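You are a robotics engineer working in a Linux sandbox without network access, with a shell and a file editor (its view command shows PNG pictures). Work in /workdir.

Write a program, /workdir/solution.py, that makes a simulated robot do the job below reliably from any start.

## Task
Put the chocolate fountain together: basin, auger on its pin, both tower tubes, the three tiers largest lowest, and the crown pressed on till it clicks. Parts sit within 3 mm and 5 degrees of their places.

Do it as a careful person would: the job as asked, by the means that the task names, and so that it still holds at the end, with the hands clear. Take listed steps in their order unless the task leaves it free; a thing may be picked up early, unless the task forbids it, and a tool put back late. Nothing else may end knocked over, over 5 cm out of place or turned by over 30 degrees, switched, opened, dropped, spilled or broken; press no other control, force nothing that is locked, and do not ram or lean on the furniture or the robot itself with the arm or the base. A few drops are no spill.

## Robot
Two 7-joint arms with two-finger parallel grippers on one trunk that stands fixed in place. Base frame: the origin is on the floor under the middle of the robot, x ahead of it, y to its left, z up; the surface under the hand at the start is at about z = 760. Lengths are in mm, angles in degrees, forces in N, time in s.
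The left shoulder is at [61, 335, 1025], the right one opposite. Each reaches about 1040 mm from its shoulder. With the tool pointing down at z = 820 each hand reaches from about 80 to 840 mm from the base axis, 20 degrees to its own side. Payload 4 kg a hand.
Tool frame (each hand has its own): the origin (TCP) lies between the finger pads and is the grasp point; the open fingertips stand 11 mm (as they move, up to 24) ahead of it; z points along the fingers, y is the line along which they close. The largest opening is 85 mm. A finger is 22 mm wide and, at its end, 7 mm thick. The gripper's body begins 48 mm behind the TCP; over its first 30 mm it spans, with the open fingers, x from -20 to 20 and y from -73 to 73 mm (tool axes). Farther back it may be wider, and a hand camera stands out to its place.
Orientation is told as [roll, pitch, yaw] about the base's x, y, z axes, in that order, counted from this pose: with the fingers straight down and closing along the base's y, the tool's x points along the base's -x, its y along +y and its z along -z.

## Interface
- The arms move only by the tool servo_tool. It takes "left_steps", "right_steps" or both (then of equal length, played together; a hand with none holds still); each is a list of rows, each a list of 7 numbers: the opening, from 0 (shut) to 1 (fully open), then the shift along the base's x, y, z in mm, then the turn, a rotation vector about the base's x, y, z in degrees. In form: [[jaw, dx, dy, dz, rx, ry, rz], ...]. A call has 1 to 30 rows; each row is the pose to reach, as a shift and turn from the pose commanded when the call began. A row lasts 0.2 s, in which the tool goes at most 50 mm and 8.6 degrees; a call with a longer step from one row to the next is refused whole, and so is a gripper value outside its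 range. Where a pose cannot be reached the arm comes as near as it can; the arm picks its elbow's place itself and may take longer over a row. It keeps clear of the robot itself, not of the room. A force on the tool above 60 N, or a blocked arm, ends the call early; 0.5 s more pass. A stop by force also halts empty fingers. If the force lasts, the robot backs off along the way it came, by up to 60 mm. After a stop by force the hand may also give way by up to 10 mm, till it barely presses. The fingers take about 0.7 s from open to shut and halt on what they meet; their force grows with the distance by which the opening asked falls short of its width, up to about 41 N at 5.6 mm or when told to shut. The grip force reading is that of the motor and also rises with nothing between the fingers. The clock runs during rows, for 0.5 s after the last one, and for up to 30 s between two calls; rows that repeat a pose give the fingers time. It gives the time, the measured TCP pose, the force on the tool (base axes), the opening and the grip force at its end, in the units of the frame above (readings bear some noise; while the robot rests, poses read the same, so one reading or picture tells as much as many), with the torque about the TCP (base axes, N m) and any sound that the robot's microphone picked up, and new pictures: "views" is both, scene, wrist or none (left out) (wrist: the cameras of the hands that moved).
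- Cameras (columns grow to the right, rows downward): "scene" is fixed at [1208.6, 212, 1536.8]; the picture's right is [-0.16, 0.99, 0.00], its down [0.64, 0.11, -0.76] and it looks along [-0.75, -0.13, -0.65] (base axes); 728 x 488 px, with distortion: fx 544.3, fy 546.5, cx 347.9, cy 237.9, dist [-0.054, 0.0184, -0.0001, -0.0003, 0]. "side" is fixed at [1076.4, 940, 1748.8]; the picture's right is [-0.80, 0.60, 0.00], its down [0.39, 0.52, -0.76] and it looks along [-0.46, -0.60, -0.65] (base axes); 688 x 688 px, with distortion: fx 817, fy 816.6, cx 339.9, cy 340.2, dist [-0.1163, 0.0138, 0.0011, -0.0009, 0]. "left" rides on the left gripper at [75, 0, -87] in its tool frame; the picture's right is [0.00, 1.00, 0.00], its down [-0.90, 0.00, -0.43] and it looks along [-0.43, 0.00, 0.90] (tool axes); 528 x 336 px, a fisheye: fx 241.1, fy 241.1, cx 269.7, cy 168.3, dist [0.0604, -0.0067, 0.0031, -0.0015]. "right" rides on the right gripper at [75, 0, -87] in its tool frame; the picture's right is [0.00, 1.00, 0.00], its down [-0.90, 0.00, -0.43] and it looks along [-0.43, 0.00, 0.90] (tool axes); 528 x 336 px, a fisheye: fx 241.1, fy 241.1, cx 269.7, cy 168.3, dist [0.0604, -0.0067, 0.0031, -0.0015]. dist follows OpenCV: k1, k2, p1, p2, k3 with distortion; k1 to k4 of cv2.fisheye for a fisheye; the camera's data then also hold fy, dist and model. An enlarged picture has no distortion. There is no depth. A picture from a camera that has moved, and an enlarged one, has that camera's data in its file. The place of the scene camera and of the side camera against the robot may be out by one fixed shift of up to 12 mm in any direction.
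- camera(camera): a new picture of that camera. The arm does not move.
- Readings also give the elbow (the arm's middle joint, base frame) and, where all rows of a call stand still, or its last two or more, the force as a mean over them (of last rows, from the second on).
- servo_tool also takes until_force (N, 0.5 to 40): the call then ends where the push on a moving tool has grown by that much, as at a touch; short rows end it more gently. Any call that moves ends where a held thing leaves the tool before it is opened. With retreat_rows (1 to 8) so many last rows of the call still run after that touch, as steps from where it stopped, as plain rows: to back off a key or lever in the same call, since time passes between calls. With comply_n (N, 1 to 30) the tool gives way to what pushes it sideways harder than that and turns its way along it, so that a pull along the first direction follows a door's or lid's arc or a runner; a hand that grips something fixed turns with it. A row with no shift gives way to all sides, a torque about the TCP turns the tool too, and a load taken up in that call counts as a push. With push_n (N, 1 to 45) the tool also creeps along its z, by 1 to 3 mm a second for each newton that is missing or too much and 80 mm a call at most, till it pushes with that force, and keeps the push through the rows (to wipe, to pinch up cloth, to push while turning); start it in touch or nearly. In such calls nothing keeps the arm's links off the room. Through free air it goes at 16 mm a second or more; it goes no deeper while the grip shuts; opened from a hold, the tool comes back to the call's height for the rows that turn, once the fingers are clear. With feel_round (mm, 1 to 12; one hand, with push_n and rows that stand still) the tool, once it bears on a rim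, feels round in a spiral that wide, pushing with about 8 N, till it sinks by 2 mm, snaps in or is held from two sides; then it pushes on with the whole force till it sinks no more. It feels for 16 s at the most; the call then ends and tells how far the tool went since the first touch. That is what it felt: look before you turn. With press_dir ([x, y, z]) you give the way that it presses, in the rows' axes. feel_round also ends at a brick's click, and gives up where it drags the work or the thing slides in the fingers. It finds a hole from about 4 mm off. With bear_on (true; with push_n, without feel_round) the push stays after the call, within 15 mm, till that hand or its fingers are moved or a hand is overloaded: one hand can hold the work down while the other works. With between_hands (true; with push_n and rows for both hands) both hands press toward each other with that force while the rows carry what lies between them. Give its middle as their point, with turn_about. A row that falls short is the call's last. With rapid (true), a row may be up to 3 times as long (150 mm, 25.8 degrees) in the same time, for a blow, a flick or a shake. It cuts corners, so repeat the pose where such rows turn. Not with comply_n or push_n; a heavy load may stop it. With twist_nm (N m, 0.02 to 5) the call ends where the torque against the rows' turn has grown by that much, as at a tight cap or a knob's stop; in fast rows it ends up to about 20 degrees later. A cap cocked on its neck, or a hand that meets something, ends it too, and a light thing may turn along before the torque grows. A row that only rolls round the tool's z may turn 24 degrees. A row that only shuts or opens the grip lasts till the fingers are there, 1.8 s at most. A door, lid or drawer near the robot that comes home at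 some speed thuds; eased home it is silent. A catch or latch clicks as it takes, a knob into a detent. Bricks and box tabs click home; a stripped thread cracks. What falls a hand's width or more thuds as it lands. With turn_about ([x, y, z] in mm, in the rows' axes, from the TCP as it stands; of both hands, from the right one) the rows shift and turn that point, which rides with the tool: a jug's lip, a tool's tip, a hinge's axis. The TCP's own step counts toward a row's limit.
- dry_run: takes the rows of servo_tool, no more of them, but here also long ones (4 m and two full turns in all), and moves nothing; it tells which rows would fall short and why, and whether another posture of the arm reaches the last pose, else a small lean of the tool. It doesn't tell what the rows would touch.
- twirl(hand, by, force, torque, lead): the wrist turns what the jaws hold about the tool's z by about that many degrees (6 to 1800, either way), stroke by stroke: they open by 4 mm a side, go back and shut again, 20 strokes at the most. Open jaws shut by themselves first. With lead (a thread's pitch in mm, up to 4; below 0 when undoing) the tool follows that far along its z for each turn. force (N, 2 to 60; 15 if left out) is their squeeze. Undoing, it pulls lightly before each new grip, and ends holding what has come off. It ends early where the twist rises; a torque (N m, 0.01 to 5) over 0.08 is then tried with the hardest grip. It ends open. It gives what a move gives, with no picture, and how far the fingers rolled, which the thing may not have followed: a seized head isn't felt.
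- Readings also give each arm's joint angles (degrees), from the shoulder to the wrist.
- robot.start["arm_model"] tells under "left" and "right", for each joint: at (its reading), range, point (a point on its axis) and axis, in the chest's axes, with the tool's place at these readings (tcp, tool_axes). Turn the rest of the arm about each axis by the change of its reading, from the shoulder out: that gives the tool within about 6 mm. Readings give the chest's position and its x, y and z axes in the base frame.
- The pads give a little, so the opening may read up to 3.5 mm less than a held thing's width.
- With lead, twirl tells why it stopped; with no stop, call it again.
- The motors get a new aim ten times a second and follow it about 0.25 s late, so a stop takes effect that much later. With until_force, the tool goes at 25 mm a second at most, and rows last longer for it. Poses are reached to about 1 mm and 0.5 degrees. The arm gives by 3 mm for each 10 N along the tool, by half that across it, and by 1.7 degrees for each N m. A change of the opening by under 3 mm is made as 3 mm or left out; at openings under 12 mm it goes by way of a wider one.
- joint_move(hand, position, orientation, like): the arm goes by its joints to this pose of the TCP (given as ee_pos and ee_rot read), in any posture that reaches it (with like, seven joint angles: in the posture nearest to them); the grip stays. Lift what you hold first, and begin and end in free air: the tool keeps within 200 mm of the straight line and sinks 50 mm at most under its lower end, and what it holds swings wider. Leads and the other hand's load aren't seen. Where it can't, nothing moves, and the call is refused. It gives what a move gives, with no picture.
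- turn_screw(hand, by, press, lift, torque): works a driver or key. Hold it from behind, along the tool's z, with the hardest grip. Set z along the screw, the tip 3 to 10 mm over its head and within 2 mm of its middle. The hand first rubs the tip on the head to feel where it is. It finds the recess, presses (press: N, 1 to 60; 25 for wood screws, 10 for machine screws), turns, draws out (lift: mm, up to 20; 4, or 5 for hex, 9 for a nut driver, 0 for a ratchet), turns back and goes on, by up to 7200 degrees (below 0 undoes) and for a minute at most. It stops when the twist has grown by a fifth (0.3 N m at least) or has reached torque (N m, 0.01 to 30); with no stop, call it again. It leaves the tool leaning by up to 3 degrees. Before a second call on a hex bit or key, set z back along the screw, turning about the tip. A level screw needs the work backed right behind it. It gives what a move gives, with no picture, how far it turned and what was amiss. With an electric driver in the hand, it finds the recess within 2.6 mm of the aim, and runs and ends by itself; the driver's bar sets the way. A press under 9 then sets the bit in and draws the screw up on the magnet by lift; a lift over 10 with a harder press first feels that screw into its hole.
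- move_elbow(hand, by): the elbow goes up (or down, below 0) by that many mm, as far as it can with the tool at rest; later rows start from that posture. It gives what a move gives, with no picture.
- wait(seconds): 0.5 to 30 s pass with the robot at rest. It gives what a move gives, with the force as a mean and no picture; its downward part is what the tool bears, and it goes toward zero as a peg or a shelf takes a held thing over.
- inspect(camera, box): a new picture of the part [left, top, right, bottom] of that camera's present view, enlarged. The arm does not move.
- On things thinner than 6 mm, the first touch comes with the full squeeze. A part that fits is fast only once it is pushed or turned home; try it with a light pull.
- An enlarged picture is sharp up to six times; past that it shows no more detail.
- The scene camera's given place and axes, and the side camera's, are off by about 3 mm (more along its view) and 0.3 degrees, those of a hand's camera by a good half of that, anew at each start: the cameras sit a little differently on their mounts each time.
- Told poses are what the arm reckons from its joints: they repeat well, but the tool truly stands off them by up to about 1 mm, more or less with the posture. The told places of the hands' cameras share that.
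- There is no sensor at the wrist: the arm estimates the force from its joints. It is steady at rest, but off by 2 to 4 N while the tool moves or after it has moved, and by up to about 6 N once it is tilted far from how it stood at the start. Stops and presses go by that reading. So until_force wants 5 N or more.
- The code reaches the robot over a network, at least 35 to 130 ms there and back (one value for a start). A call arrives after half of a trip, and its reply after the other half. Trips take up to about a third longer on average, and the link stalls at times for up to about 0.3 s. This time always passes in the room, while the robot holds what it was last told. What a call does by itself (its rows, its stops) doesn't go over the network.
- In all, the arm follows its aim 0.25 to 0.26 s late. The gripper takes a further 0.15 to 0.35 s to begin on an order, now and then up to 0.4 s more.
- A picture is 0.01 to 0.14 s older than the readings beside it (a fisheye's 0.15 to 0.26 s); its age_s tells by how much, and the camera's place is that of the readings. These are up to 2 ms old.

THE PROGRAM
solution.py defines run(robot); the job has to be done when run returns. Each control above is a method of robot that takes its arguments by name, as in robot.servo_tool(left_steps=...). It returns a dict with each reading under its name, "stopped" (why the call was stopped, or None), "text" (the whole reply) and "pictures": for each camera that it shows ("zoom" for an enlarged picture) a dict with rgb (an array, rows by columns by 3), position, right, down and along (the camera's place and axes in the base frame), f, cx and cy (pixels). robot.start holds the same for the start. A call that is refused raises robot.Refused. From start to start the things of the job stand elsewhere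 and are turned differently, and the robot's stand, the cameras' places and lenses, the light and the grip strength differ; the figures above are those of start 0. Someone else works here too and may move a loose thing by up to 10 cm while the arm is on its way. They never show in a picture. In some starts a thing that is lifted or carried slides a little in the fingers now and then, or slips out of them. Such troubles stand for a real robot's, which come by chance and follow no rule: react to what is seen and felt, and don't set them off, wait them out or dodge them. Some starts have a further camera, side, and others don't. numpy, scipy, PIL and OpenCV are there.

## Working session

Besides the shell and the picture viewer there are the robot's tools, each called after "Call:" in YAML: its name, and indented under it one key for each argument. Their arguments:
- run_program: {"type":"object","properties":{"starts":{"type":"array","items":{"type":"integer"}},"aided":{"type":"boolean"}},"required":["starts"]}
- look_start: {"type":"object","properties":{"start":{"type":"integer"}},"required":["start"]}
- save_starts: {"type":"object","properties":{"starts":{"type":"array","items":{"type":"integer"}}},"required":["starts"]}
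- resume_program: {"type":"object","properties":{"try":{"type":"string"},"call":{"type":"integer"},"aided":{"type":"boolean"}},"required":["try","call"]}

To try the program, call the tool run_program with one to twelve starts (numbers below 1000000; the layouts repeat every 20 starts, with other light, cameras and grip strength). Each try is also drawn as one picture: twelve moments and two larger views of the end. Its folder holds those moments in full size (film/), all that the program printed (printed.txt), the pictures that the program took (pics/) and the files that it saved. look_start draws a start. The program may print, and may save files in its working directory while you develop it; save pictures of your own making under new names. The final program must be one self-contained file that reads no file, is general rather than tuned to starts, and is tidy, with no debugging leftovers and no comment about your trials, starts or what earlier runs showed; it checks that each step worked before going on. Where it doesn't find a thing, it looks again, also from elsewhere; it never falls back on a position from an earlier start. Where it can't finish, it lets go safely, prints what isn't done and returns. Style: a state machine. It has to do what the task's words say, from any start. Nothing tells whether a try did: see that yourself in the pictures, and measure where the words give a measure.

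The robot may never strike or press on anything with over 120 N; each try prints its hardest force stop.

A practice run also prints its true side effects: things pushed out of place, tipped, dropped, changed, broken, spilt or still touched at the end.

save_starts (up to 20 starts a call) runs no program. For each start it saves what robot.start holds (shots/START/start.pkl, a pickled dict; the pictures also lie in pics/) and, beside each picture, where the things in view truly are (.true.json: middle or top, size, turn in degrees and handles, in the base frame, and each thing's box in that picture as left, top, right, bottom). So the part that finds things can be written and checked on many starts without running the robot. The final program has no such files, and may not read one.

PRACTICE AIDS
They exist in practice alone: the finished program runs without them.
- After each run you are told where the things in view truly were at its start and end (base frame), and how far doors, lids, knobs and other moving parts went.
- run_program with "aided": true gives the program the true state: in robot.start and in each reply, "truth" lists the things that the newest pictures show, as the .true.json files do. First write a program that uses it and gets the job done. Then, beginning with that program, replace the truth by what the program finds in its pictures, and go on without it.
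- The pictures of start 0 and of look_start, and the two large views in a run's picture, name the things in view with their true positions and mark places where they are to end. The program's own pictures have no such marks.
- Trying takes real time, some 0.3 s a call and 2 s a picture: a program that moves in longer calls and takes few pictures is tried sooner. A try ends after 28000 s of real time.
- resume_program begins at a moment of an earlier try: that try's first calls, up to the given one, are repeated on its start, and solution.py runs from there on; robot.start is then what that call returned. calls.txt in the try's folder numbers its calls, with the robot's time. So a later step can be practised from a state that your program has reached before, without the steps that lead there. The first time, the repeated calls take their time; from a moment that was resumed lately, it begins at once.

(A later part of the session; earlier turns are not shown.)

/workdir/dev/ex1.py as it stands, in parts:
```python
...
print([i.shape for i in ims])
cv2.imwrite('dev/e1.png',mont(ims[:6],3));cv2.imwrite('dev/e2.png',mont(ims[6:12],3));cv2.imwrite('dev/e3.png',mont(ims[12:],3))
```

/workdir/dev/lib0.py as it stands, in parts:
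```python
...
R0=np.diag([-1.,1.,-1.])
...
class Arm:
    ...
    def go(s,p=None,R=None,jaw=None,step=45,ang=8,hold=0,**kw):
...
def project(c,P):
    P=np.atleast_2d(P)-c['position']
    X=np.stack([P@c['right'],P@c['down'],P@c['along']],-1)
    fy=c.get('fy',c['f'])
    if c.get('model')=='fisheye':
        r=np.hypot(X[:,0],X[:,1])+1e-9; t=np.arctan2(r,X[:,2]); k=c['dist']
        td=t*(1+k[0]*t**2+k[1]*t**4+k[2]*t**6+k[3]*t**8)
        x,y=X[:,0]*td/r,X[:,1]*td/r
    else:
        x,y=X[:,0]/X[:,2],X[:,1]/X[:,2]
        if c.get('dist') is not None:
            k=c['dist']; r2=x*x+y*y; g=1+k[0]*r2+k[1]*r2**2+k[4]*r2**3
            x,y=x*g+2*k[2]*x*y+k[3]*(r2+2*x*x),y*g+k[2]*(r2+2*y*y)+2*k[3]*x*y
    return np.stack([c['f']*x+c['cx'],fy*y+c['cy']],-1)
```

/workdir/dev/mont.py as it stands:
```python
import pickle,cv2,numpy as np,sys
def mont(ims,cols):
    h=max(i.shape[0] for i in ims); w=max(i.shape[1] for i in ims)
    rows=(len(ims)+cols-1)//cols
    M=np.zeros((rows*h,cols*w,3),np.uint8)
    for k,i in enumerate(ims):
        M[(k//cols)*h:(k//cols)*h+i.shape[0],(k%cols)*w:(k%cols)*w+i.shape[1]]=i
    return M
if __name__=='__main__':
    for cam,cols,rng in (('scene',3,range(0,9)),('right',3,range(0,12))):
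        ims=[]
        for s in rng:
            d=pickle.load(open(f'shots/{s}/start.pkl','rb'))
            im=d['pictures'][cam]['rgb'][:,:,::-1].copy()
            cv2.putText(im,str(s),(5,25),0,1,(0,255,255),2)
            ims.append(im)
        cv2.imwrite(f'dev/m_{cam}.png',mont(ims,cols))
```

Call:
run_program:
  starts: [0]
  aided: true

```text
start 0: the program ran to its end; ended at 275 s after 145 calls; force stops 0; side effects: none; picture: runs/004_start0/film.png
truly, at the start (base frame, mm): fountain basin middle [534.0, 308.0, 778.0], turned -83.0 degrees; auger middle [568.0, -77.0, 842.0], turned -85.0 degrees; wide tower tube middle [520.0, -178.0, 798.0], turned -122.0 degrees; large fountain tier middle [565.0, 526.0, 779.0], turned -62.0 degrees; narrow tower tube middle [503.0, -376.0, 804.0], turned 84.0 degrees; medium fountain tier middle [463.0, -74.0, 780.0], turned -86.0 degrees; small fountain tier middle [572.0, -293.0, 777.0], turned -89.0 degrees; fountain crown middle [425.0, -242.0, 771.0], turned -155.0 degrees; spray bottle trigger middle [728.0, -358.0, 985.0], turned to -0.0 degrees (shut 0.0, open 20.0); drying stand middle [573.0, -136.0, 773.0], turned -85.0 degrees; spray bottle middle [710.0, -390.0, 895.0], turned -120.0 degrees; chocolate fountain base middle [505.0, 70.0, 802.0], turned -90.0 degrees; clear tape roll middle [710.0, -150.0, 772.0], turned 110.0 degrees; turntable plate middle [762.0, 220.0, 871.0], turned to -0.0 degrees (shut 0.0, open 360.0); brown tape roll middle [695.0, -20.0, 772.0], turned 110.0 degrees
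truly, at the end (base frame, mm): fountain basin middle [534.0, 308.0, 778.0], turned -83.0 degrees; auger middle [568.0, -77.0, 842.0], turned -85.0 degrees; wide tower tube middle [521.0, -180.0, 798.0], turned -122.0 degrees; large fountain tier middle [565.0, 526.0, 779.0], turned -62.0 degrees; narrow tower tube middle [503.0, -377.0, 804.0], turned 84.0 degrees; medium fountain tier middle [463.0, -74.0, 780.0], turned -86.0 degrees; small fountain tier middle [573.0, -294.0, 777.0], turned -89.0 degrees; fountain crown middle [424.0, -243.0, 771.0], turned -156.0 degrees; drying stand middle [573.0, -136.0, 773.0], turned -85.0 degrees; chocolate fountain base middle [505.0, 70.0, 802.0], turned -90.0 degrees; brown tape roll middle [695.0, -20.0, 772.0], turned 110.0 degrees; clear tape roll middle [710.0, -150.0, 772.0], turned 110.0 degrees; large purple rag middle [865.0, -40.0, 773.0], its own corners [[900.0, 127.0, 778.0], [767.0, -54.0, 760.0], [852.0, -191.0, 766.0], [936.0, -36.0, 766.0]], 32% lying open; spray bottle middle [710.0, -390.0, 895.0], turned -120.0 degrees; cake turntable middle [762.0, 220.0, 807.0], turned 90.0 degrees; turntable plate middle [762.0, 220.0, 871.0], turned to -0.0 degrees (shut 0.0, open 360.0)
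truly, parts that move: spray bottle trigger turns from 0 (shut) to 20 (open) degrees: -0 at the start, -0 to -0 on the way, -0 at the end; turntable plate turns from 0 (shut) to 360 (open) degrees: -0 at the start, -0 to -0 on the way, -0 at the end
auger 22.4 40.6 [1.1, -0.1, 1.5] [568.3, -77.0, 902.5]
[1.2, -0.2, -0.4] 22.4
[0.7, -0.7, 0.0] 22.4
None [568.1, -76.7, 902.2]
narrow tower tube 31.4 40.4 [0.4, -0.8, 1.4] [503.4, -375.6, 838.4]
[0.3, 0.2, -1.2] 31.4
[1.2, 0.5, -1.7] 31.4
None [503.3, -376.6, 838.6]
small fountain tier 38.4 41.2 [-0.1, 0.3, 10.0] [573.4, -293.1, 797.3]
[0.8, -0.1, -0.3] 38.4
[1.0, -0.8, -1.1] 38.4
stopped in row 5 (right hand): the force on the tool changed by as much as was asked; the commanded pose now lies on the row's line, as far along as the tool got [572.6, -293.4, 797.3]
fountain crown 53.1 40.4 [0.0, 0.4, 7.8] [425.0, -240.4, 780.6]
[-0.1, -0.7, -0.3] 53.1
[0.6, -1.2, -0.6] 53.1
stopped in row 5 (right hand): the force on the tool changed by as much as was asked; the commanded pose now lies on the row's line, as far along as the tool got [424.1, -241.1, 780.8]
wide tower tube 46.4 40.3 [1.6, -0.1, 1.6] [520.0, -178.7, 826.4]
[0.1, 0.7, -2.3] 46.4
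[0.7, 0.0, -1.1] 46.4
None [520.6, -178.9, 826.7]
medium fountain tier 38.4 40.8 [-0.4, -1.0, 5.8] [464.1, -73.7, 799.6]
[0.4, 0.0, -1.6] 38.4
[0.5, -1.2, -1.1] 38.4
None [463.9, -73.9, 799.6]
```

```bash
cd /workdir; cat > dev/ex2.py <<'E'
import pickle,cv2,sys
sys.path.insert(0,'dev')
from mont import mont
T,out=pickle.load(open('runs/004_start0/explore.pkl','rb'))
for v in ('side','foot','own'):
    ims=[out[k][1]['rgb'][:,:,::-1] for k in out if k[1]==v]
    cv2.imwrite(f'dev/e_{v}.png',mont(ims,3))
E
python3 dev/ex2.py
```

```text
(no output)
```

View /workdir/dev/e_side.png

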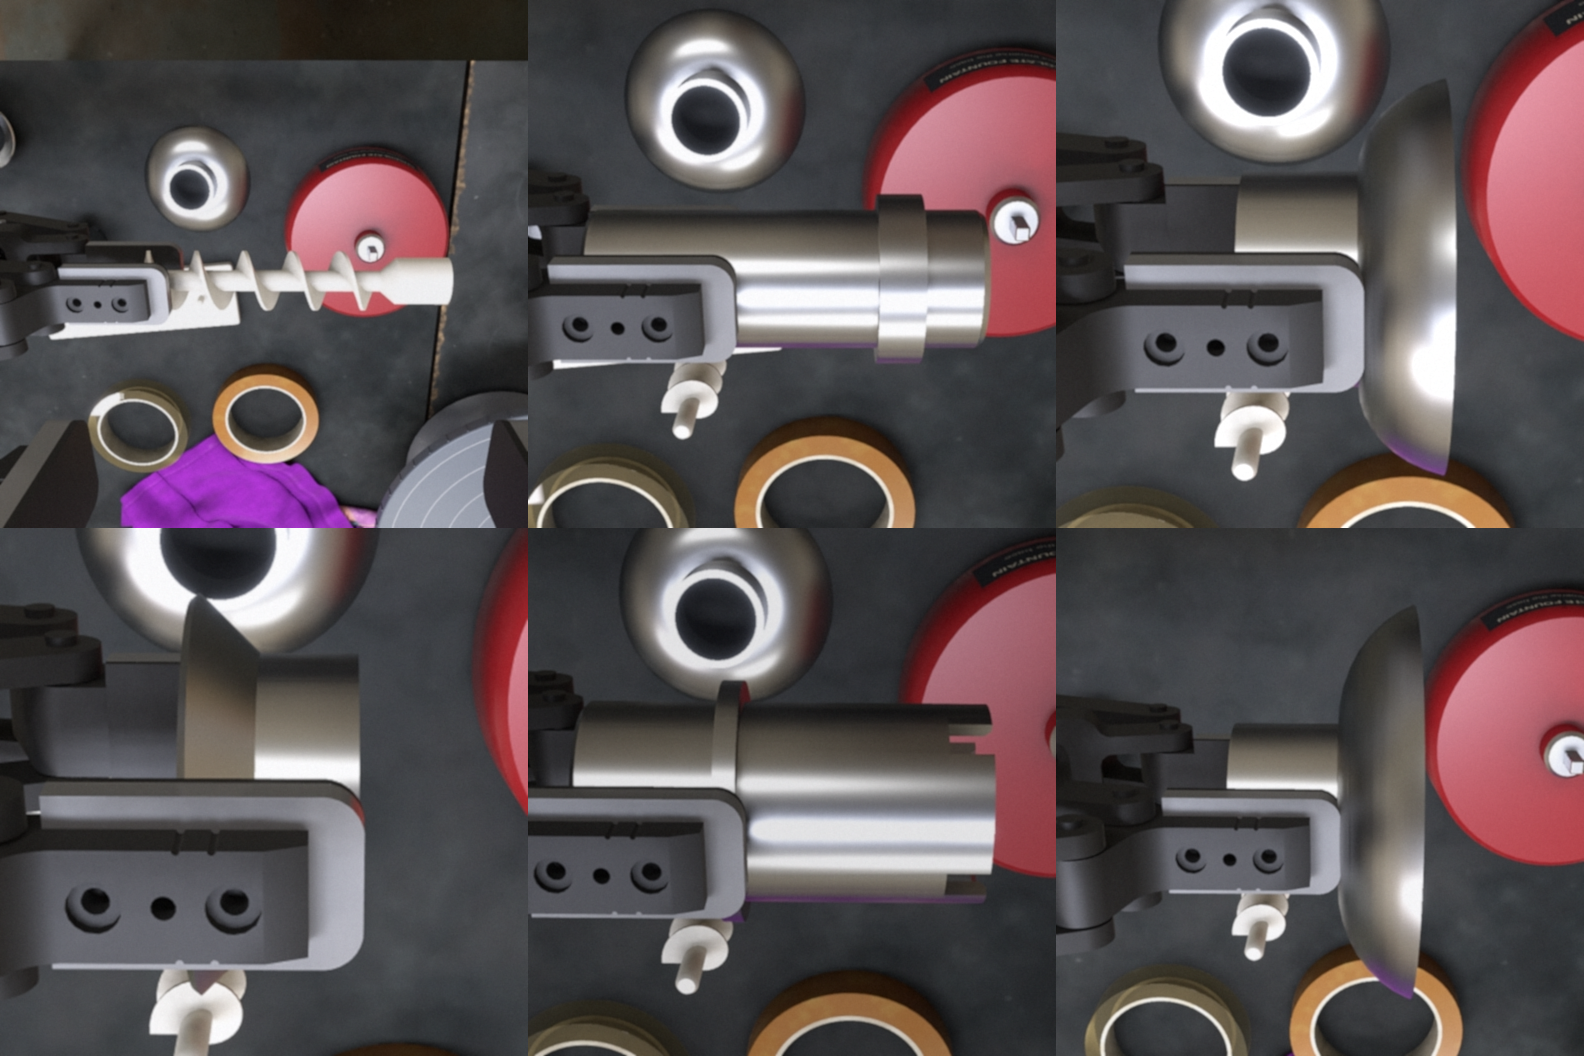

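View /workdir/dev/e_foot.png

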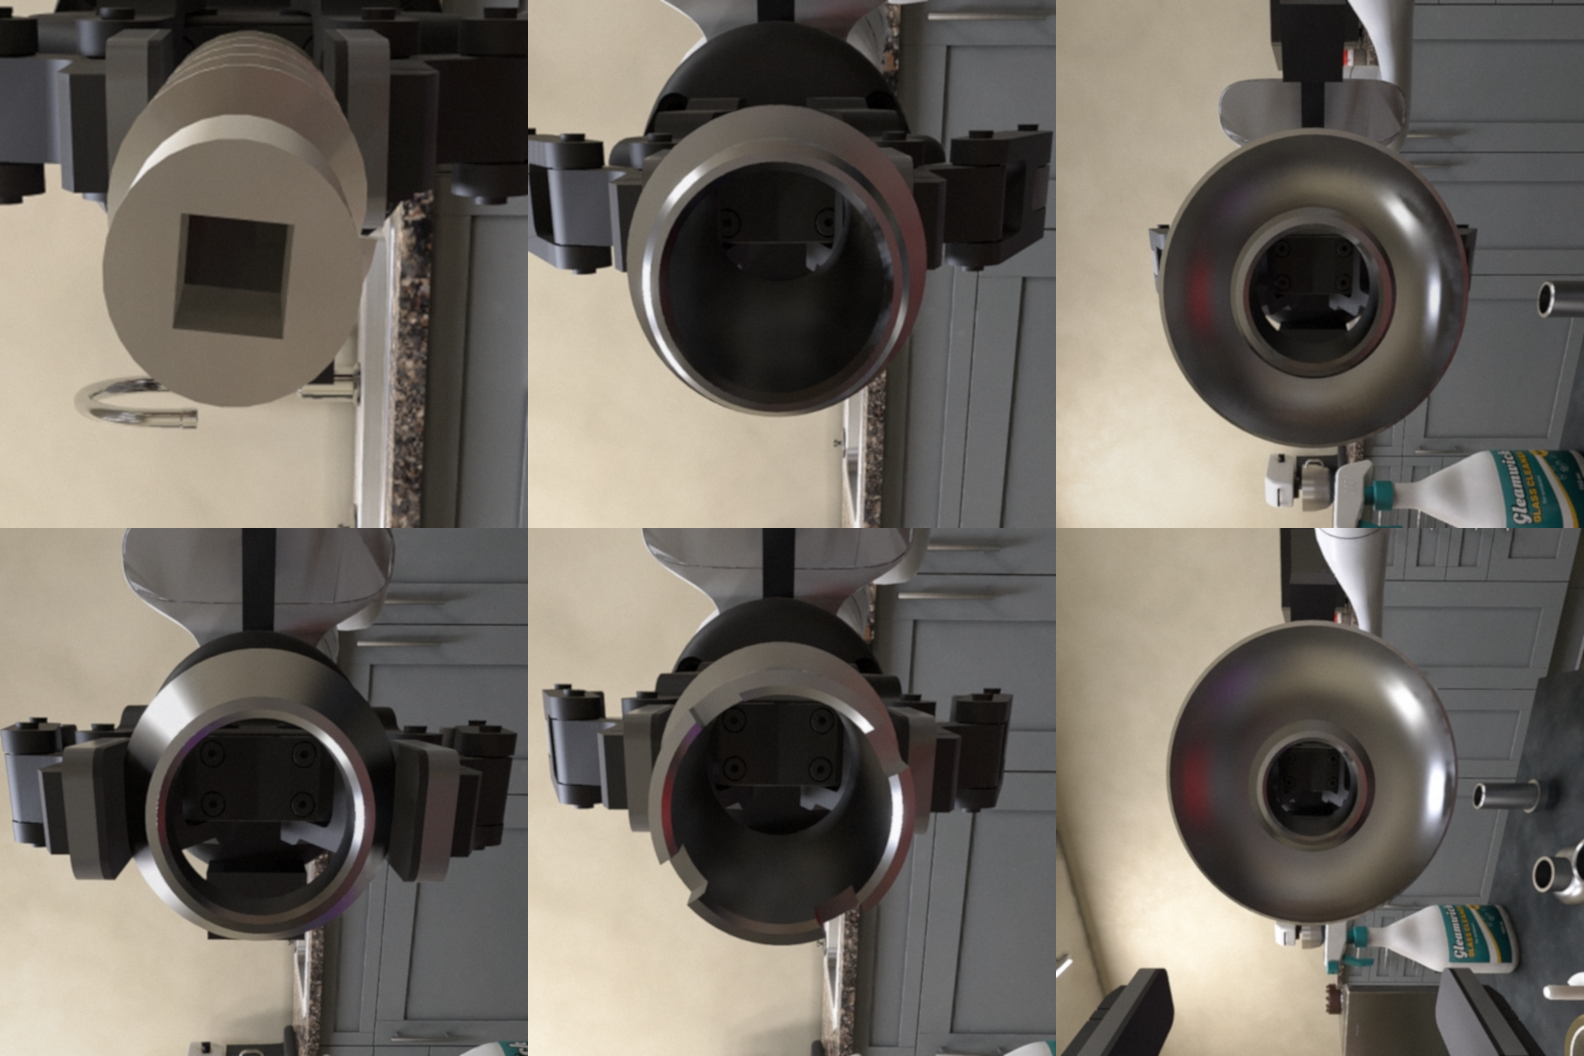

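View /workdir/dev/e_own.png

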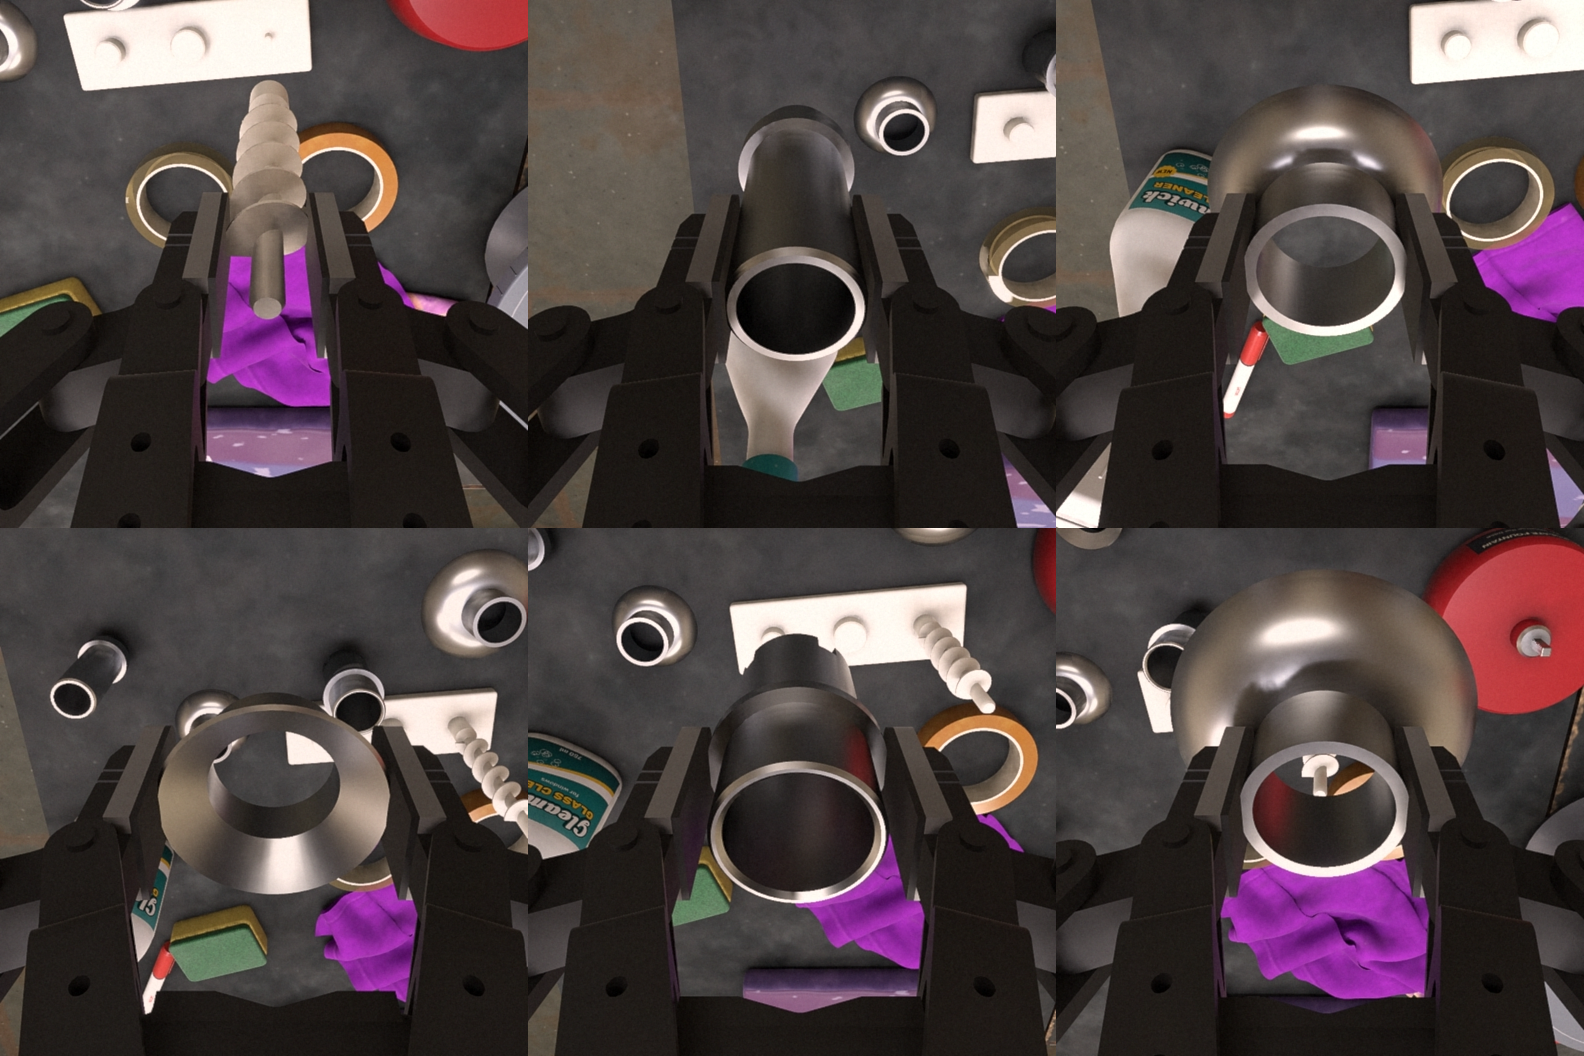

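```bash
cd /workdir; cat > dev/ex3.py <<'E'
import pickle,cv2,sys,numpy as np
sys.path.insert(0,'dev')
from mont import mont
from lib0 import *
T,out=pickle.load(open('runs/004_start0/explore.pkl','rb'))
ims=[]
for (n,v),(p,z,pos,R) in out.items():
    if v!='side': continue
    ax=R[:,2]; view=pos-z['position']; view-=ax*(view@ax); view/=np.linalg.norm(view); rad=np.cross(view,ax)
    S=5 if n=='auger' else 6.5
    a=np.arange(780)/S-20; r=(np.arange(500)-250)/S
    A,B=np.meshgrid(a,r)
    P=pos+A[...,None]*ax+B[...,None]*rad
    uv=project(z,P.reshape(-1,3)).reshape(500,780,2).astype(np.float32)
    im=cv2.remap(z['rgb'][:,:,::-1].copy(),uv[...,0],uv[...,1],cv2.INTER_CUBIC)
    for k in range(-20,140,10):
        x=int((k+20)*S); cv2.line(im,(x,0),(x,499),(0,255,0),1); cv2.putText(im,str(k),(x+2,12),0,.45,(0,255,255),1)
    for k in range(-50,60,10):
        y=int(250+k*S); cv2.line(im,(0,y),(779,y),(0,160,0),1); cv2.putText(im,str(k),(2,y-2),0,.45,(0,255,255),1)
    ims.append(im)
cv2.imwrite('dev/e1.png',mont(ims,2))
E
python3 dev/ex3.py
```

```text
(no output)
```

View /workdir/dev/e1.png

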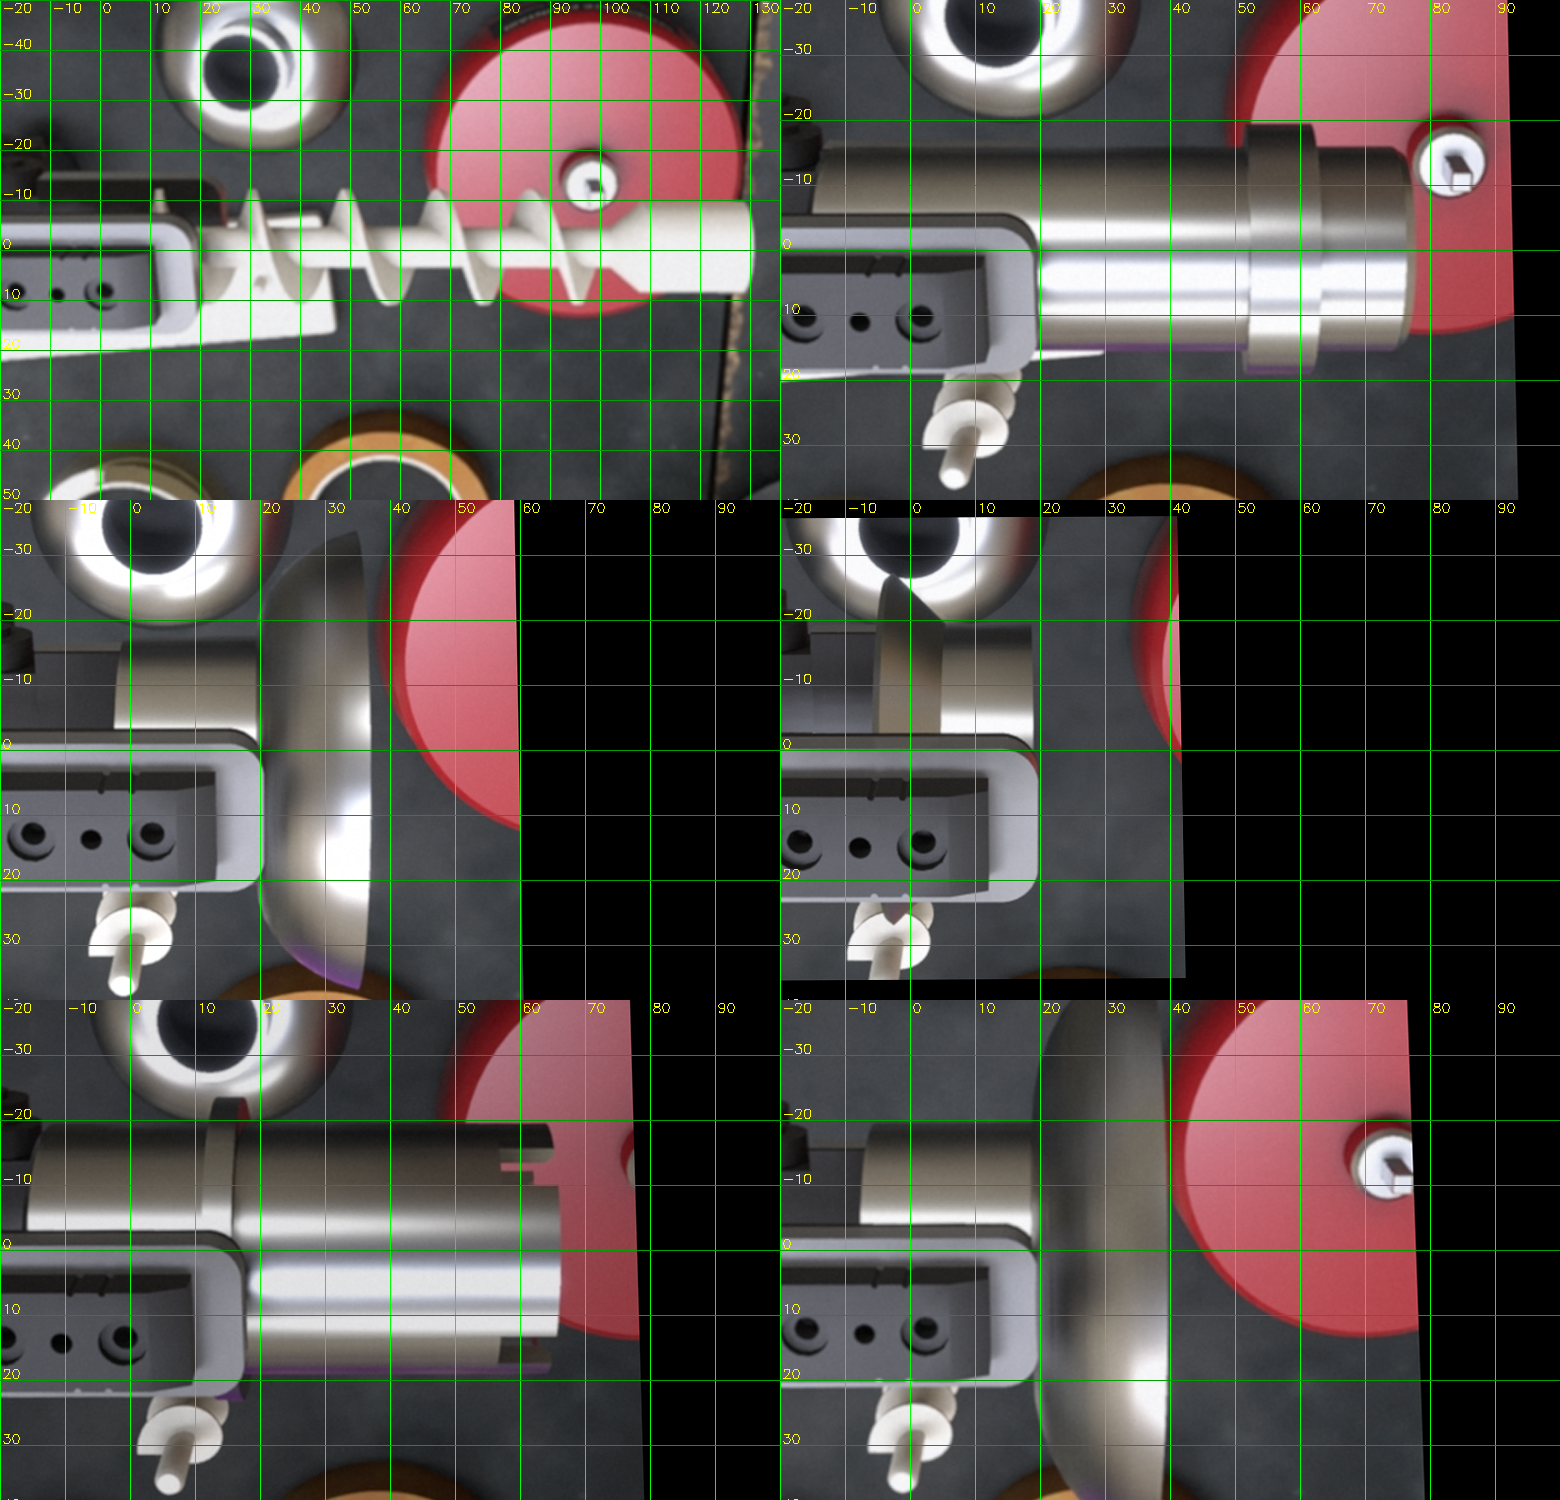

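```bash
cd /workdir; cat > dev/fit1.py <<'E'
import pickle,cv2,sys,numpy as np
sys.path.insert(0,'dev')
from mont import mont
from lib0 import *
from scipy.ndimage import map_coordinates, gaussian_filter
from scipy.optimize import minimize
T,out=pickle.load(open('runs/002_start0/explore.pkl','rb'))
a=np.linspace(0,2*np.pi,120,endpoint=False); U=np.stack([np.cos(a),np.sin(a),0*a],1)
def score(views,q,sig):
    s=0
    for z,G in views:
        c=np.array(q[:3]); uv=project(z,c+q[3]*U); t=np.roll(uv,-1,0)-np.roll(uv,1,0); n=np.stack([t[:,1],-t[:,0]],1); n/=np.linalg.norm(n,axis=1)[:,None]
        gx,gy=G[sig]
        g=np.stack([map_coordinates(gx[...,k],uv.T[::-1],order=1)*n[:,0]+map_coordinates(gy[...,k],uv.T[::-1],order=1)*n[:,1] for k in range(3)],1)
        s+=np.sqrt(np.linalg.norm(g,axis=1)).mean()
    return s
G0={'chocolate fountain base':[(67,810),(70,762),(12,826),(10.5,828)],
'fountain basin':[(82.5,796),(80,796),(50,762),(15,778),(12.5,778),(13.5,778)],
'large fountain tier':[(58,760),(23,798),(19.5,798)],
'medium fountain tier':[(46,760),(19,801),(16,801)],
'small fountain tier':[(35,760),(19,795),(16,795)],
'fountain crown':[(26.5,782),(27,780),(16,773)],
'wide tower tube':[(19,835),(18,836),(17,836),(16,835),(23,810)],
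'narrow tower tube':[(15.5,847),(14.3,848),(12.7,848),(19,784)]}
ims=[]
for n,gs in G0.items():
    views=[]
    for k in (0,1):
        z=out[n,k][1]; im=z['rgb'].astype(np.float32)
        views.append((z,{s:(gaussian_filter(im,(s,s,0),order=(0,1,0)),gaussian_filter(im,(s,s,0),order=(1,0,0))) for s in (1,2)}))
    c=T[n]['centre']; pics=[v[0]['rgb'][:,:,::-1].copy() for v in views]
    for r,h in gs:
        best=[]
        for dx in (-1.5,0,1.5):
          for dy in (-1,0,1):
            for dz in (-4,-2,0,2,4):
                q=[c[0]+dx,c[1]+dy,h+dz,r]; best.append((score(views,q,2),q))
        q=max(best)[1]
        q=minimize(lambda q:-score(views,q,1),q,method='Nelder-Mead',options=dict(initial_simplex=np.vstack([q,q+np.eye(4)*.3]))).x
        print(n,(r,h),np.round(q-[c[0],c[1],0,0],2),round(score(views,q,1),2))
        for (z,_),p in zip(views,pics):
            for u in project(z,q[:3]+q[3]*U)[::3]: cv2.circle(p,(int(round(u[0])),int(round(u[1]))),1,(0,255,0),-1)
    if n in('chocolate fountain base','fountain basin'): ims+=[cv2.resize(p[60:420,84:444],None,fx=2,fy=2) for p in pics]
cv2.imwrite('dev/e1.png',mont(ims,2))
E
python3 dev/fit1.py
```

```text
chocolate fountain base (67, 810) [ -1.89   1.61 807.28  65.67] 9.45
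chocolate fountain base (70, 762) [  0.98   1.16 765.21  70.66] 3.04
chocolate fountain base (12, 826) [ -2.52   2.23 821.56  10.44] 10.91
chocolate fountain base (10.5, 828) [ -3.48   1.98 826.56  10.01] 13.22
fountain basin (82.5, 796) [  2.25  -1.48 794.71  82.4 ] 12.43
fountain basin (80, 796) [-2.0500e+00 -7.2000e-01  7.9853e+02  8.0720e+01] 12.1
fountain basin (50, 762) [ 1.4000e-01 -2.5100e+00  7.6187e+02  5.8790e+01] 12.28
fountain basin (15, 778) [ -0.84  -0.82 774.3   13.36] 13.57
fountain basin (12.5, 778) [ 2.0000e-01 -2.3400e+00  7.7376e+02  1.2240e+01] 17.55
fountain basin (13.5, 778) [ -1.14  -1.63 773.81  13.16] 14.18
large fountain tier (58, 760) [  0.78  -1.79 757.45  57.54] 5.78
large fountain tier (23, 798) [ 2.3000e-01 -7.0000e-01  7.9701e+02  2.1210e+01] 11.48
large fountain tier (19.5, 798) [-7.1000e-01 -2.6300e+00  7.9747e+02  1.9470e+01] 17.45
medium fountain tier (46, 760) [ -1.4   -1.16 757.12  43.37] 4.32
medium fountain tier (19, 801) [-2.3000e-01  1.4700e+00  7.9601e+02  1.8180e+01] 12.82
medium fountain tier (16, 801) [ -2.93   1.87 800.89  16.14] 16.47
small fountain tier (35, 760) [ -2.09   1.52 755.97  35.03] 4.24
small fountain tier (19, 795) [-8.7000e-01  1.1000e-01  7.9358e+02  1.7900e+01] 9.6
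small fountain tier (16, 795) [ -2.     1.88 795.13  16.16] 20.16
fountain crown (26.5, 782) [ -3.12   1.4  780.93  26.35] 10.19
fountain crown (27, 780) [ -2.39   1.53 780.98  26.98] 7.65
fountain crown (16, 773) [ -3.55   1.45 775.26  16.02] 13.33
wide tower tube (19, 835) [ -1.75   1.58 833.5   19.16] 11.45
wide tower tube (18, 836) [ -2.07   1.29 835.28  17.87] 13.43
wide tower tube (17, 836) [ -2.     1.27 834.95  17.91] 13.32
wide tower tube (16, 835) [ -1.2    1.91 833.1   16.49] 10.94
wide tower tube (23, 810) [ -2.2    1.91 808.57  23.25] 8.24
narrow tower tube (15.5, 847) [ -2.36   1.74 845.93  14.83] 13.42
narrow tower tube (14.3, 848) [-2.330e+00  5.800e-01  8.475e+02  1.361e+01] 13.89
narrow tower tube (12.7, 848) [-4.4000e-01  1.6100e+00  8.4656e+02  1.2750e+01] 15.31
narrow tower tube (19, 784) [ -2.88   1.63 784.57  19.25] 13.12
```

View /workdir/dev/e1.png

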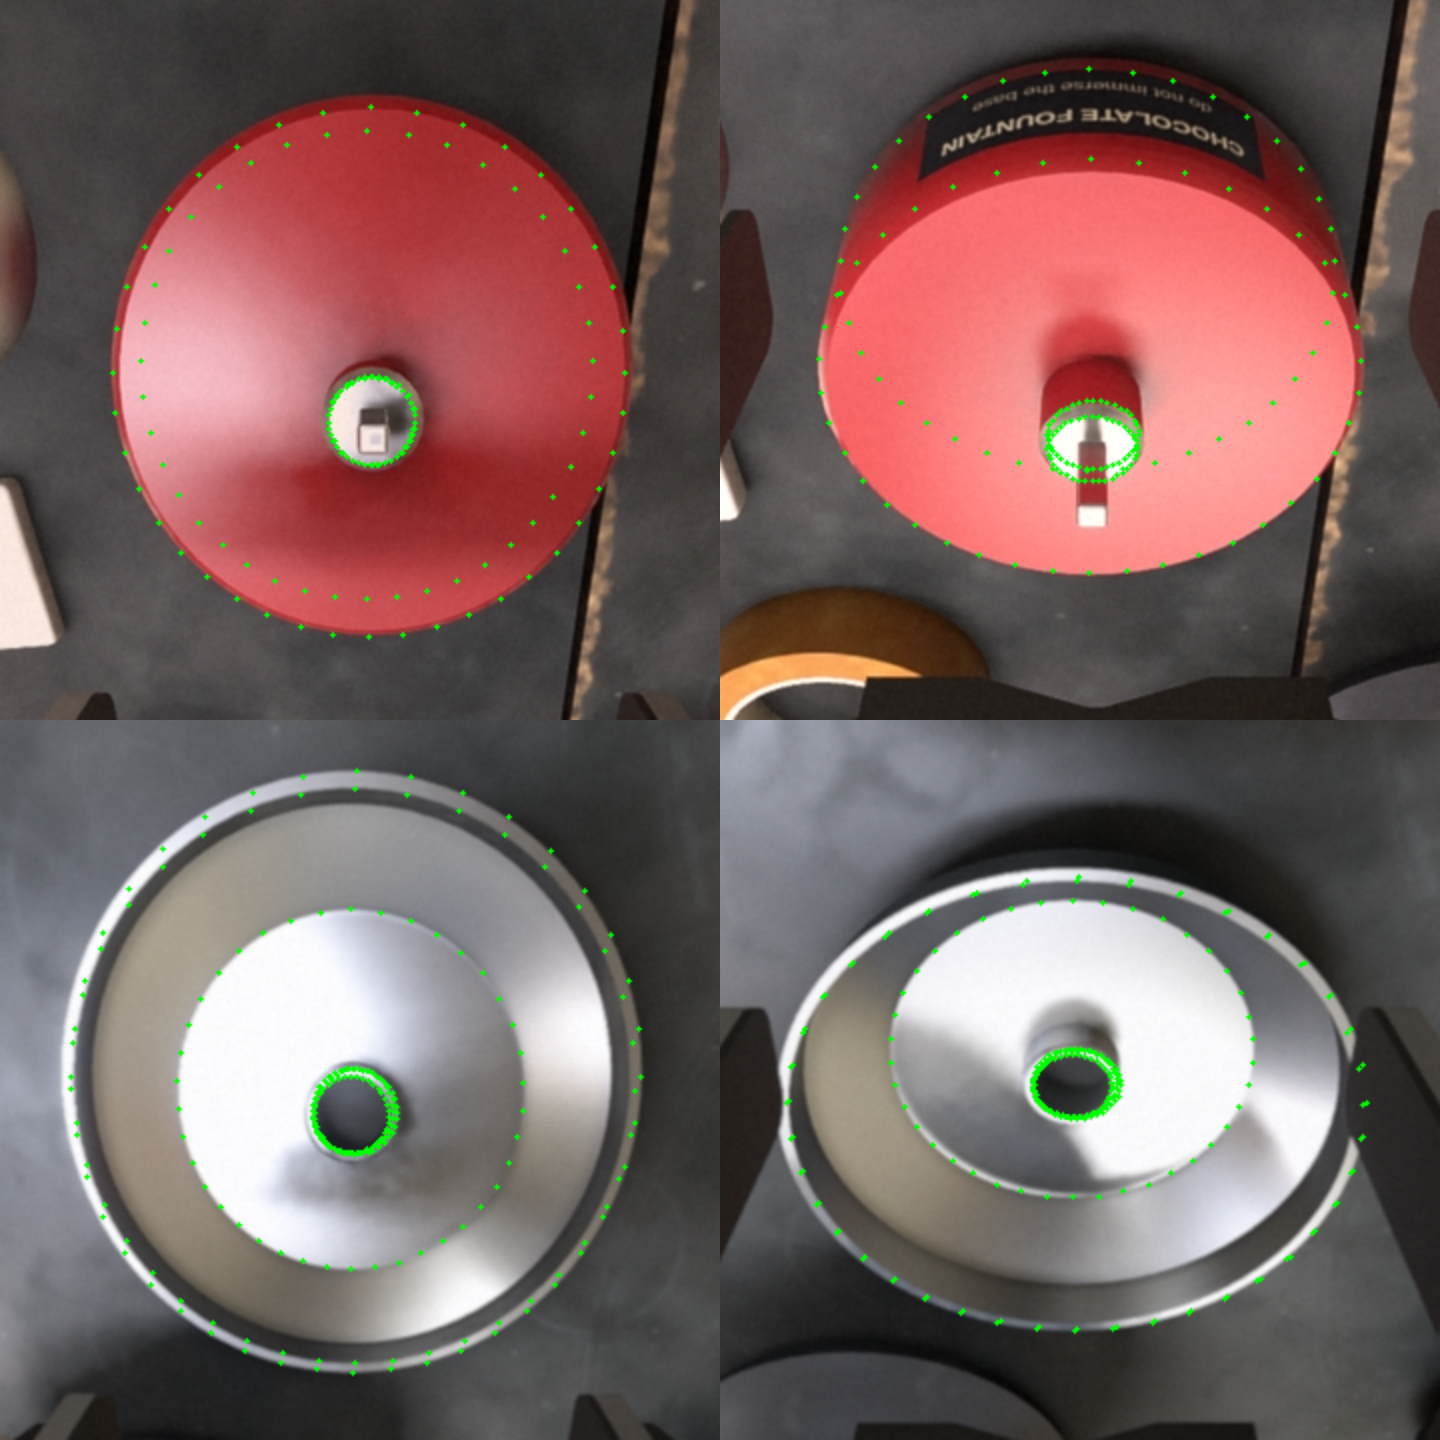

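```bash
cd /workdir; cat > dev/proto.py <<'E'
def pose(yaw,tilt): return Rot.from_euler('ZY',[yaw,tilt],degrees=True).as_matrix()@R0
def tip(w): return 24.4-57.15+np.sqrt(57.15**2-((w-12)/2)**2)
def zoom(robot,h,p,c,half):
    uv=project(p,c)[0]; d=np.linalg.norm(c-p['position']); w=half*p['f']/d
    H,W=p['rgb'].shape[:2]
    box=[int(max(0,uv[0]-w)),int(max(0,uv[1]-w)),int(min(W-1,uv[0]+w)),int(min(H-1,uv[1]+w))]
    return robot.inspect(camera=h,box=box)['pictures']['zoom']
def turn(a,yaw,tilt,p=None):
    y0,t0=getattr(a,'yt',(0,0)); n=int(abs(yaw-y0)//120)+1; p0=a.p.copy(); p=p0 if p is None else np.array(p,float)
    for k in range(1,n+1): o=a.go(p0+(p-p0)*k/n,pose(y0+(yaw-y0)*k/n,t0+(tilt-t0)*k/n))
    a.yt=(yaw,tilt); return o
def say(tag,a,o):
    h=a.h; print(tag,o[h+'_ee_pos'],o[h+'_ee_rot'],'F',o[h+'_force'],'w',o[h+'_grip_width'],'J',o[h+'_joint angles'],(o['stopped'] or '')[:60],[l for l in o['text'].split('\n') if not l.startswith(('left_','right_','time','chest'))])
def run(robot):
    T={t['name']:t for t in robot.start['truth']}
    A={h:Arm(robot,h) for h in ('left','right')}
    B=np.array(T['chocolate fountain base']['centre'],float); out={}
    park={'left':[380,380,1100],'right':[350,-350,1100]}
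    for h in A: A[h].go(park[h])
    # name, hand, width, fingertip height over the foot, yaw, tilt, foot height to enter, foot height at the end
    for n,h,w,lo,yaw,tilt,z0,z1 in [('fountain basin','left',31,4,0,0,850,812),('auger','right',8,122,0,0,850,826),('wide tower tube','right',38,52,-135,42,975,814),
            ('narrow tower tube','right',31,55,0,0,975,876),('large fountain tier','left',46,22,-215,42,965,848),('medium fountain tier','right',38,19,0,0,965,886),
            ('small fountain tier','right',38,16,0,0,965,913),('fountain crown','right',54,8,0,0,975,950)]:
        a=A[h]; t=T[n]; c=np.array(t['centre'],float); foot=t['foot_top_z'][0]; R=pose(yaw,tilt)
        side=R[:,0]*11*(1 if tilt else 0)
        g=np.array([c[0],c[1],foot+lo])-R[:,2]*tip(w)+side
        off=g-[c[0],c[1],foot]; op=min(1,(w+22)/85)
        o=turn(a,yaw,tilt,[g[0],g[1],1020]); o=a.go(g+[0,0,60],jaw=op); o=a.go(g,step=15); say(n+' at',a,o)
        o=a.go(jaw=0,hold=3); say(' shut',a,o)
        o=a.go(g+[0,0,25],step=8); say(' up',a,o)
        top=max(z0+15,925)
        a.go([g[0],g[1],top+off[2]])
        if n=='auger':
            dy=(T['chocolate fountain base']['yaw']-t['yaw']+45)%90-45; turn(a,yaw+dy,tilt)
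        o=a.go(np.array([B[0],B[1],top])+off); o=a.go(np.array([B[0],B[1],z0])+off,hold=2,views='wrist'); say(' over',a,o)
        print('   truth',[(x['centre'],x['tilt'],x['yaw']) for x in o.get('truth',[]) if x['name']==n])
        out[n,'over']=(o['pictures'][h],zoom(robot,h,o['pictures'][h],np.array([B[0],B[1],z0+20]),60),a.p.copy(),a.R.copy())
        o=a.go(np.array([B[0],B[1],z1-10])+off,step=8,until_force=8); say(' down',a,o); print('   foot at',a.p[2]-off[2])
        if a.p[2]-off[2]>z1+5:
            o=a.go(push_n=10,feel_round=4,press_dir=[0,0,-1],hold=2); say(' feel',a,o); a.p=np.array(o[h+'_ee_pos']); print('   foot at',a.p[2]-off[2])
            o=a.go([a.p[0],a.p[1],z1-10+off[2]],step=8,until_force=8); say(' down',a,o); print('   foot at',a.p[2]-off[2])
        if n=='fountain crown':
            o=a.go(a.p-[0,0,20],step=2,until_force=35); say(' press',a,o)
        o=a.go(jaw=op,hold=3); o=a.go(a.p-a.R[:,2]*60); o=a.go([a.p[0],a.p[1],1060],views='both')
        print('   truth',[(x['centre'],x['tilt'],x['yaw'],x['foot_top_z']) for x in o.get('truth',[]) if x['name']==n])
        turn(a,0,0,park[h])
        out[n,'after']=zoom(robot,'scene',o['pictures']['scene'],np.array([B[0],B[1],880]),120)
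        pickle.dump((T,out),open('explore.pkl','wb'))
E
cat dev/lib0.py dev/proto.py > solution.py
```

```text
(no output)
```

Call:
run_program:
  starts: [0]
  aided: true

```text
start 0: the program ran to its end; ended at 242 s after 130 calls; force stops 0; side effects: none; picture: runs/005_start0/film.png
truly, at the start (base frame, mm): fountain basin middle [534.0, 308.0, 778.0], turned -83.0 degrees; auger middle [568.0, -77.0, 842.0], turned -85.0 degrees; wide tower tube middle [520.0, -178.0, 798.0], turned -122.0 degrees; large fountain tier middle [565.0, 526.0, 779.0], turned -62.0 degrees; narrow tower tube middle [503.0, -376.0, 804.0], turned 84.0 degrees; medium fountain tier middle [463.0, -74.0, 780.0], turned -86.0 degrees; small fountain tier middle [572.0, -293.0, 777.0], turned -89.0 degrees; fountain crown middle [425.0, -242.0, 771.0], turned -155.0 degrees; spray bottle trigger middle [728.0, -358.0, 985.0], turned to -0.0 degrees (shut 0.0, open 20.0); drying stand middle [573.0, -136.0, 773.0], turned -85.0 degrees; spray bottle middle [710.0, -390.0, 895.0], turned -120.0 degrees; chocolate fountain base middle [505.0, 70.0, 802.0], turned -90.0 degrees; clear tape roll middle [710.0, -150.0, 772.0], turned 110.0 degrees; turntable plate middle [762.0, 220.0, 871.0], turned to -0.0 degrees (shut 0.0, open 360.0); brown tape roll middle [695.0, -20.0, 772.0], turned 110.0 degrees
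truly, at the end (base frame, mm): fountain basin middle [505.0, 70.0, 828.0], turned -83.0 degrees; auger middle [505.0, 71.0, 896.0], turned -91.0 degrees; wide tower tube middle [505.0, 69.0, 851.0], turned -122.0 degrees; large fountain tier middle [565.0, 526.0, 779.0], turned -62.0 degrees; narrow tower tube middle [506.0, 69.0, 919.0], turned 84.0 degrees; medium fountain tier middle [440.0, -162.0, 780.0], turned -84.0 degrees; small fountain tier middle [506.0, 69.0, 905.0], turned -89.0 degrees; fountain crown middle [506.0, 70.0, 964.0], turned -159.0 degrees; spray bottle trigger middle [728.0, -358.0, 985.0], turned to -0.0 degrees (shut 0.0, open 20.0); spray bottle middle [710.0, -390.0, 895.0], turned -120.0 degrees
truly, parts that move: spray bottle trigger turns from 0 (shut) to 20 (open) degrees: -0 at the start, -0 to -0 on the way, -0 at the end; turntable plate turns from 0 (shut) to 360 (open) degrees: -0 at the start, -0 to -0 on the way, -0 at the end
5, 0.4] w 60.2 J [-31.0, 70.6, -76.3, 89.1, 69.5, 77.6, 126.7]  ["right joints allow a turn about the tool's z of: [360.0, -50.0]"]
 shut [571.9, -293.4, 798.9] [0.0, 0.4, 0.1] F [1.3, -0.5, -0.1] w 38.4 J [-31.1, 70.5, -76.3, 89.2, 69.5, 77.6, 126.7]  ["right joints allow a turn about the tool's z of: [360.0, -50.0]"]
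 up [572.1, -293.1, 824.3] [0.0, 0.4, 0.1] F [0.5, -0.2, 0.3] w 38.4 J [-31.2, 68.2, -77.6, 88.0, 67.0, 79.5, 127.9]  ["right joints allow a turn about the tool's z of: [360.0, -50.0]"]
 over [505.2, 70.0, 1004.4] [0.0, 0.3, 0.1] F [0.7, -0.6, 1.2] w 38.4 J [20.1, 58.1, -75.1, 49.3, 56.2, 100.4, 111.8]  ["right joints allow a turn about the tool's z of: [310.0, -60.0]"]
   truth [([506.0, 70.0, 983.0], 0, -89.0)]
 down [505.1, 69.9, 941.7] [0.0, 0.3, 0.0] F [0.6, 0.1, 0.7] w 38.4 J [17.4, 61.7, -74.4, 57.9, 57.9, 93.0, 107.9]  ["right joints allow a turn about the tool's z of: [310.0, -70.0]"]
   foot at 903.0
   truth [([506.0, 69.0, 906.0], 0, -89.0, [888.0, 923.0])]
fountain crown at [424.6, -241.9, 787.8] [-0.1, 0.4, 0.0] F [0.2, -0.4, 0.4] w 76.2 J [-29.7, 61.2, -73.0, 117.4, 69.3, 63.5, 101.7]  ["right joints allow a turn about the tool's z of: [360.0, -80.0]"]
 shut [424.6, -242.1, 788.3] [-0.1, 0.3, 0.0] F [0.5, -0.4, 0.3] w 53.8 J [-29.7, 61.1, -73.1, 117.5, 69.3, 63.5, 101.7]  ["right joints allow a turn about the tool's z of: [360.0, -80.0]"]
 up [425.1, -242.4, 813.7] [-0.1, 0.3, 0.0] F [1.5, -0.3, -0.6] w 53.8 J [-31.1, 59.1, -76.4, 116.4, 65.8, 66.0, 103.8]  ["right joints allow a turn about the tool's z of: [360.0, -80.0]"]
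 over [504.9, 70.2, 1003.9] [-0.1, 0.3, 0.0] F [2.0, 0.0, 0.9] w 53.8 J [20.6, 56.7, -70.7, 49.3, 52.7, 98.8, 113.0]  ["right joints allow a turn about the tool's z of: [310.0, -60.0]"]
   truth [([505.0, 69.0, 987.0], 0, -155.0)]
 down [505.8, 69.7, 980.9] [-0.1, 0.3, 0.0] F [1.4, -0.9, 2.5] w 53.8 J [19.4, 58.2, -71.4, 52.5, 53.8, 96.3, 111.4] stopped in row 5 (right hand): the force on the tool changed ["right joints allow a turn about the tool's z of: [310.0, -70.0]", "stopped in row 5 (right hand): the force on the tool changed by as much as was asked; the commanded pose now lies on the row's line, as far along as the tool got"]
   foot at 952.4981185657554
 press [505.8, 70.5, 975.0] [0.4, -0.3, 0.1] F [0.0, -1.7, 21.0] w 52.8 J [18.7, 58.1, -71.3, 54.5, 53.9, 94.4, 110.7]  ["right joints allow a turn about the tool's z of: [310.0, -70.0]"]
   truth [([506.0, 70.0, 964.0], 0, -159.0, [953.0, 975.0])]
```

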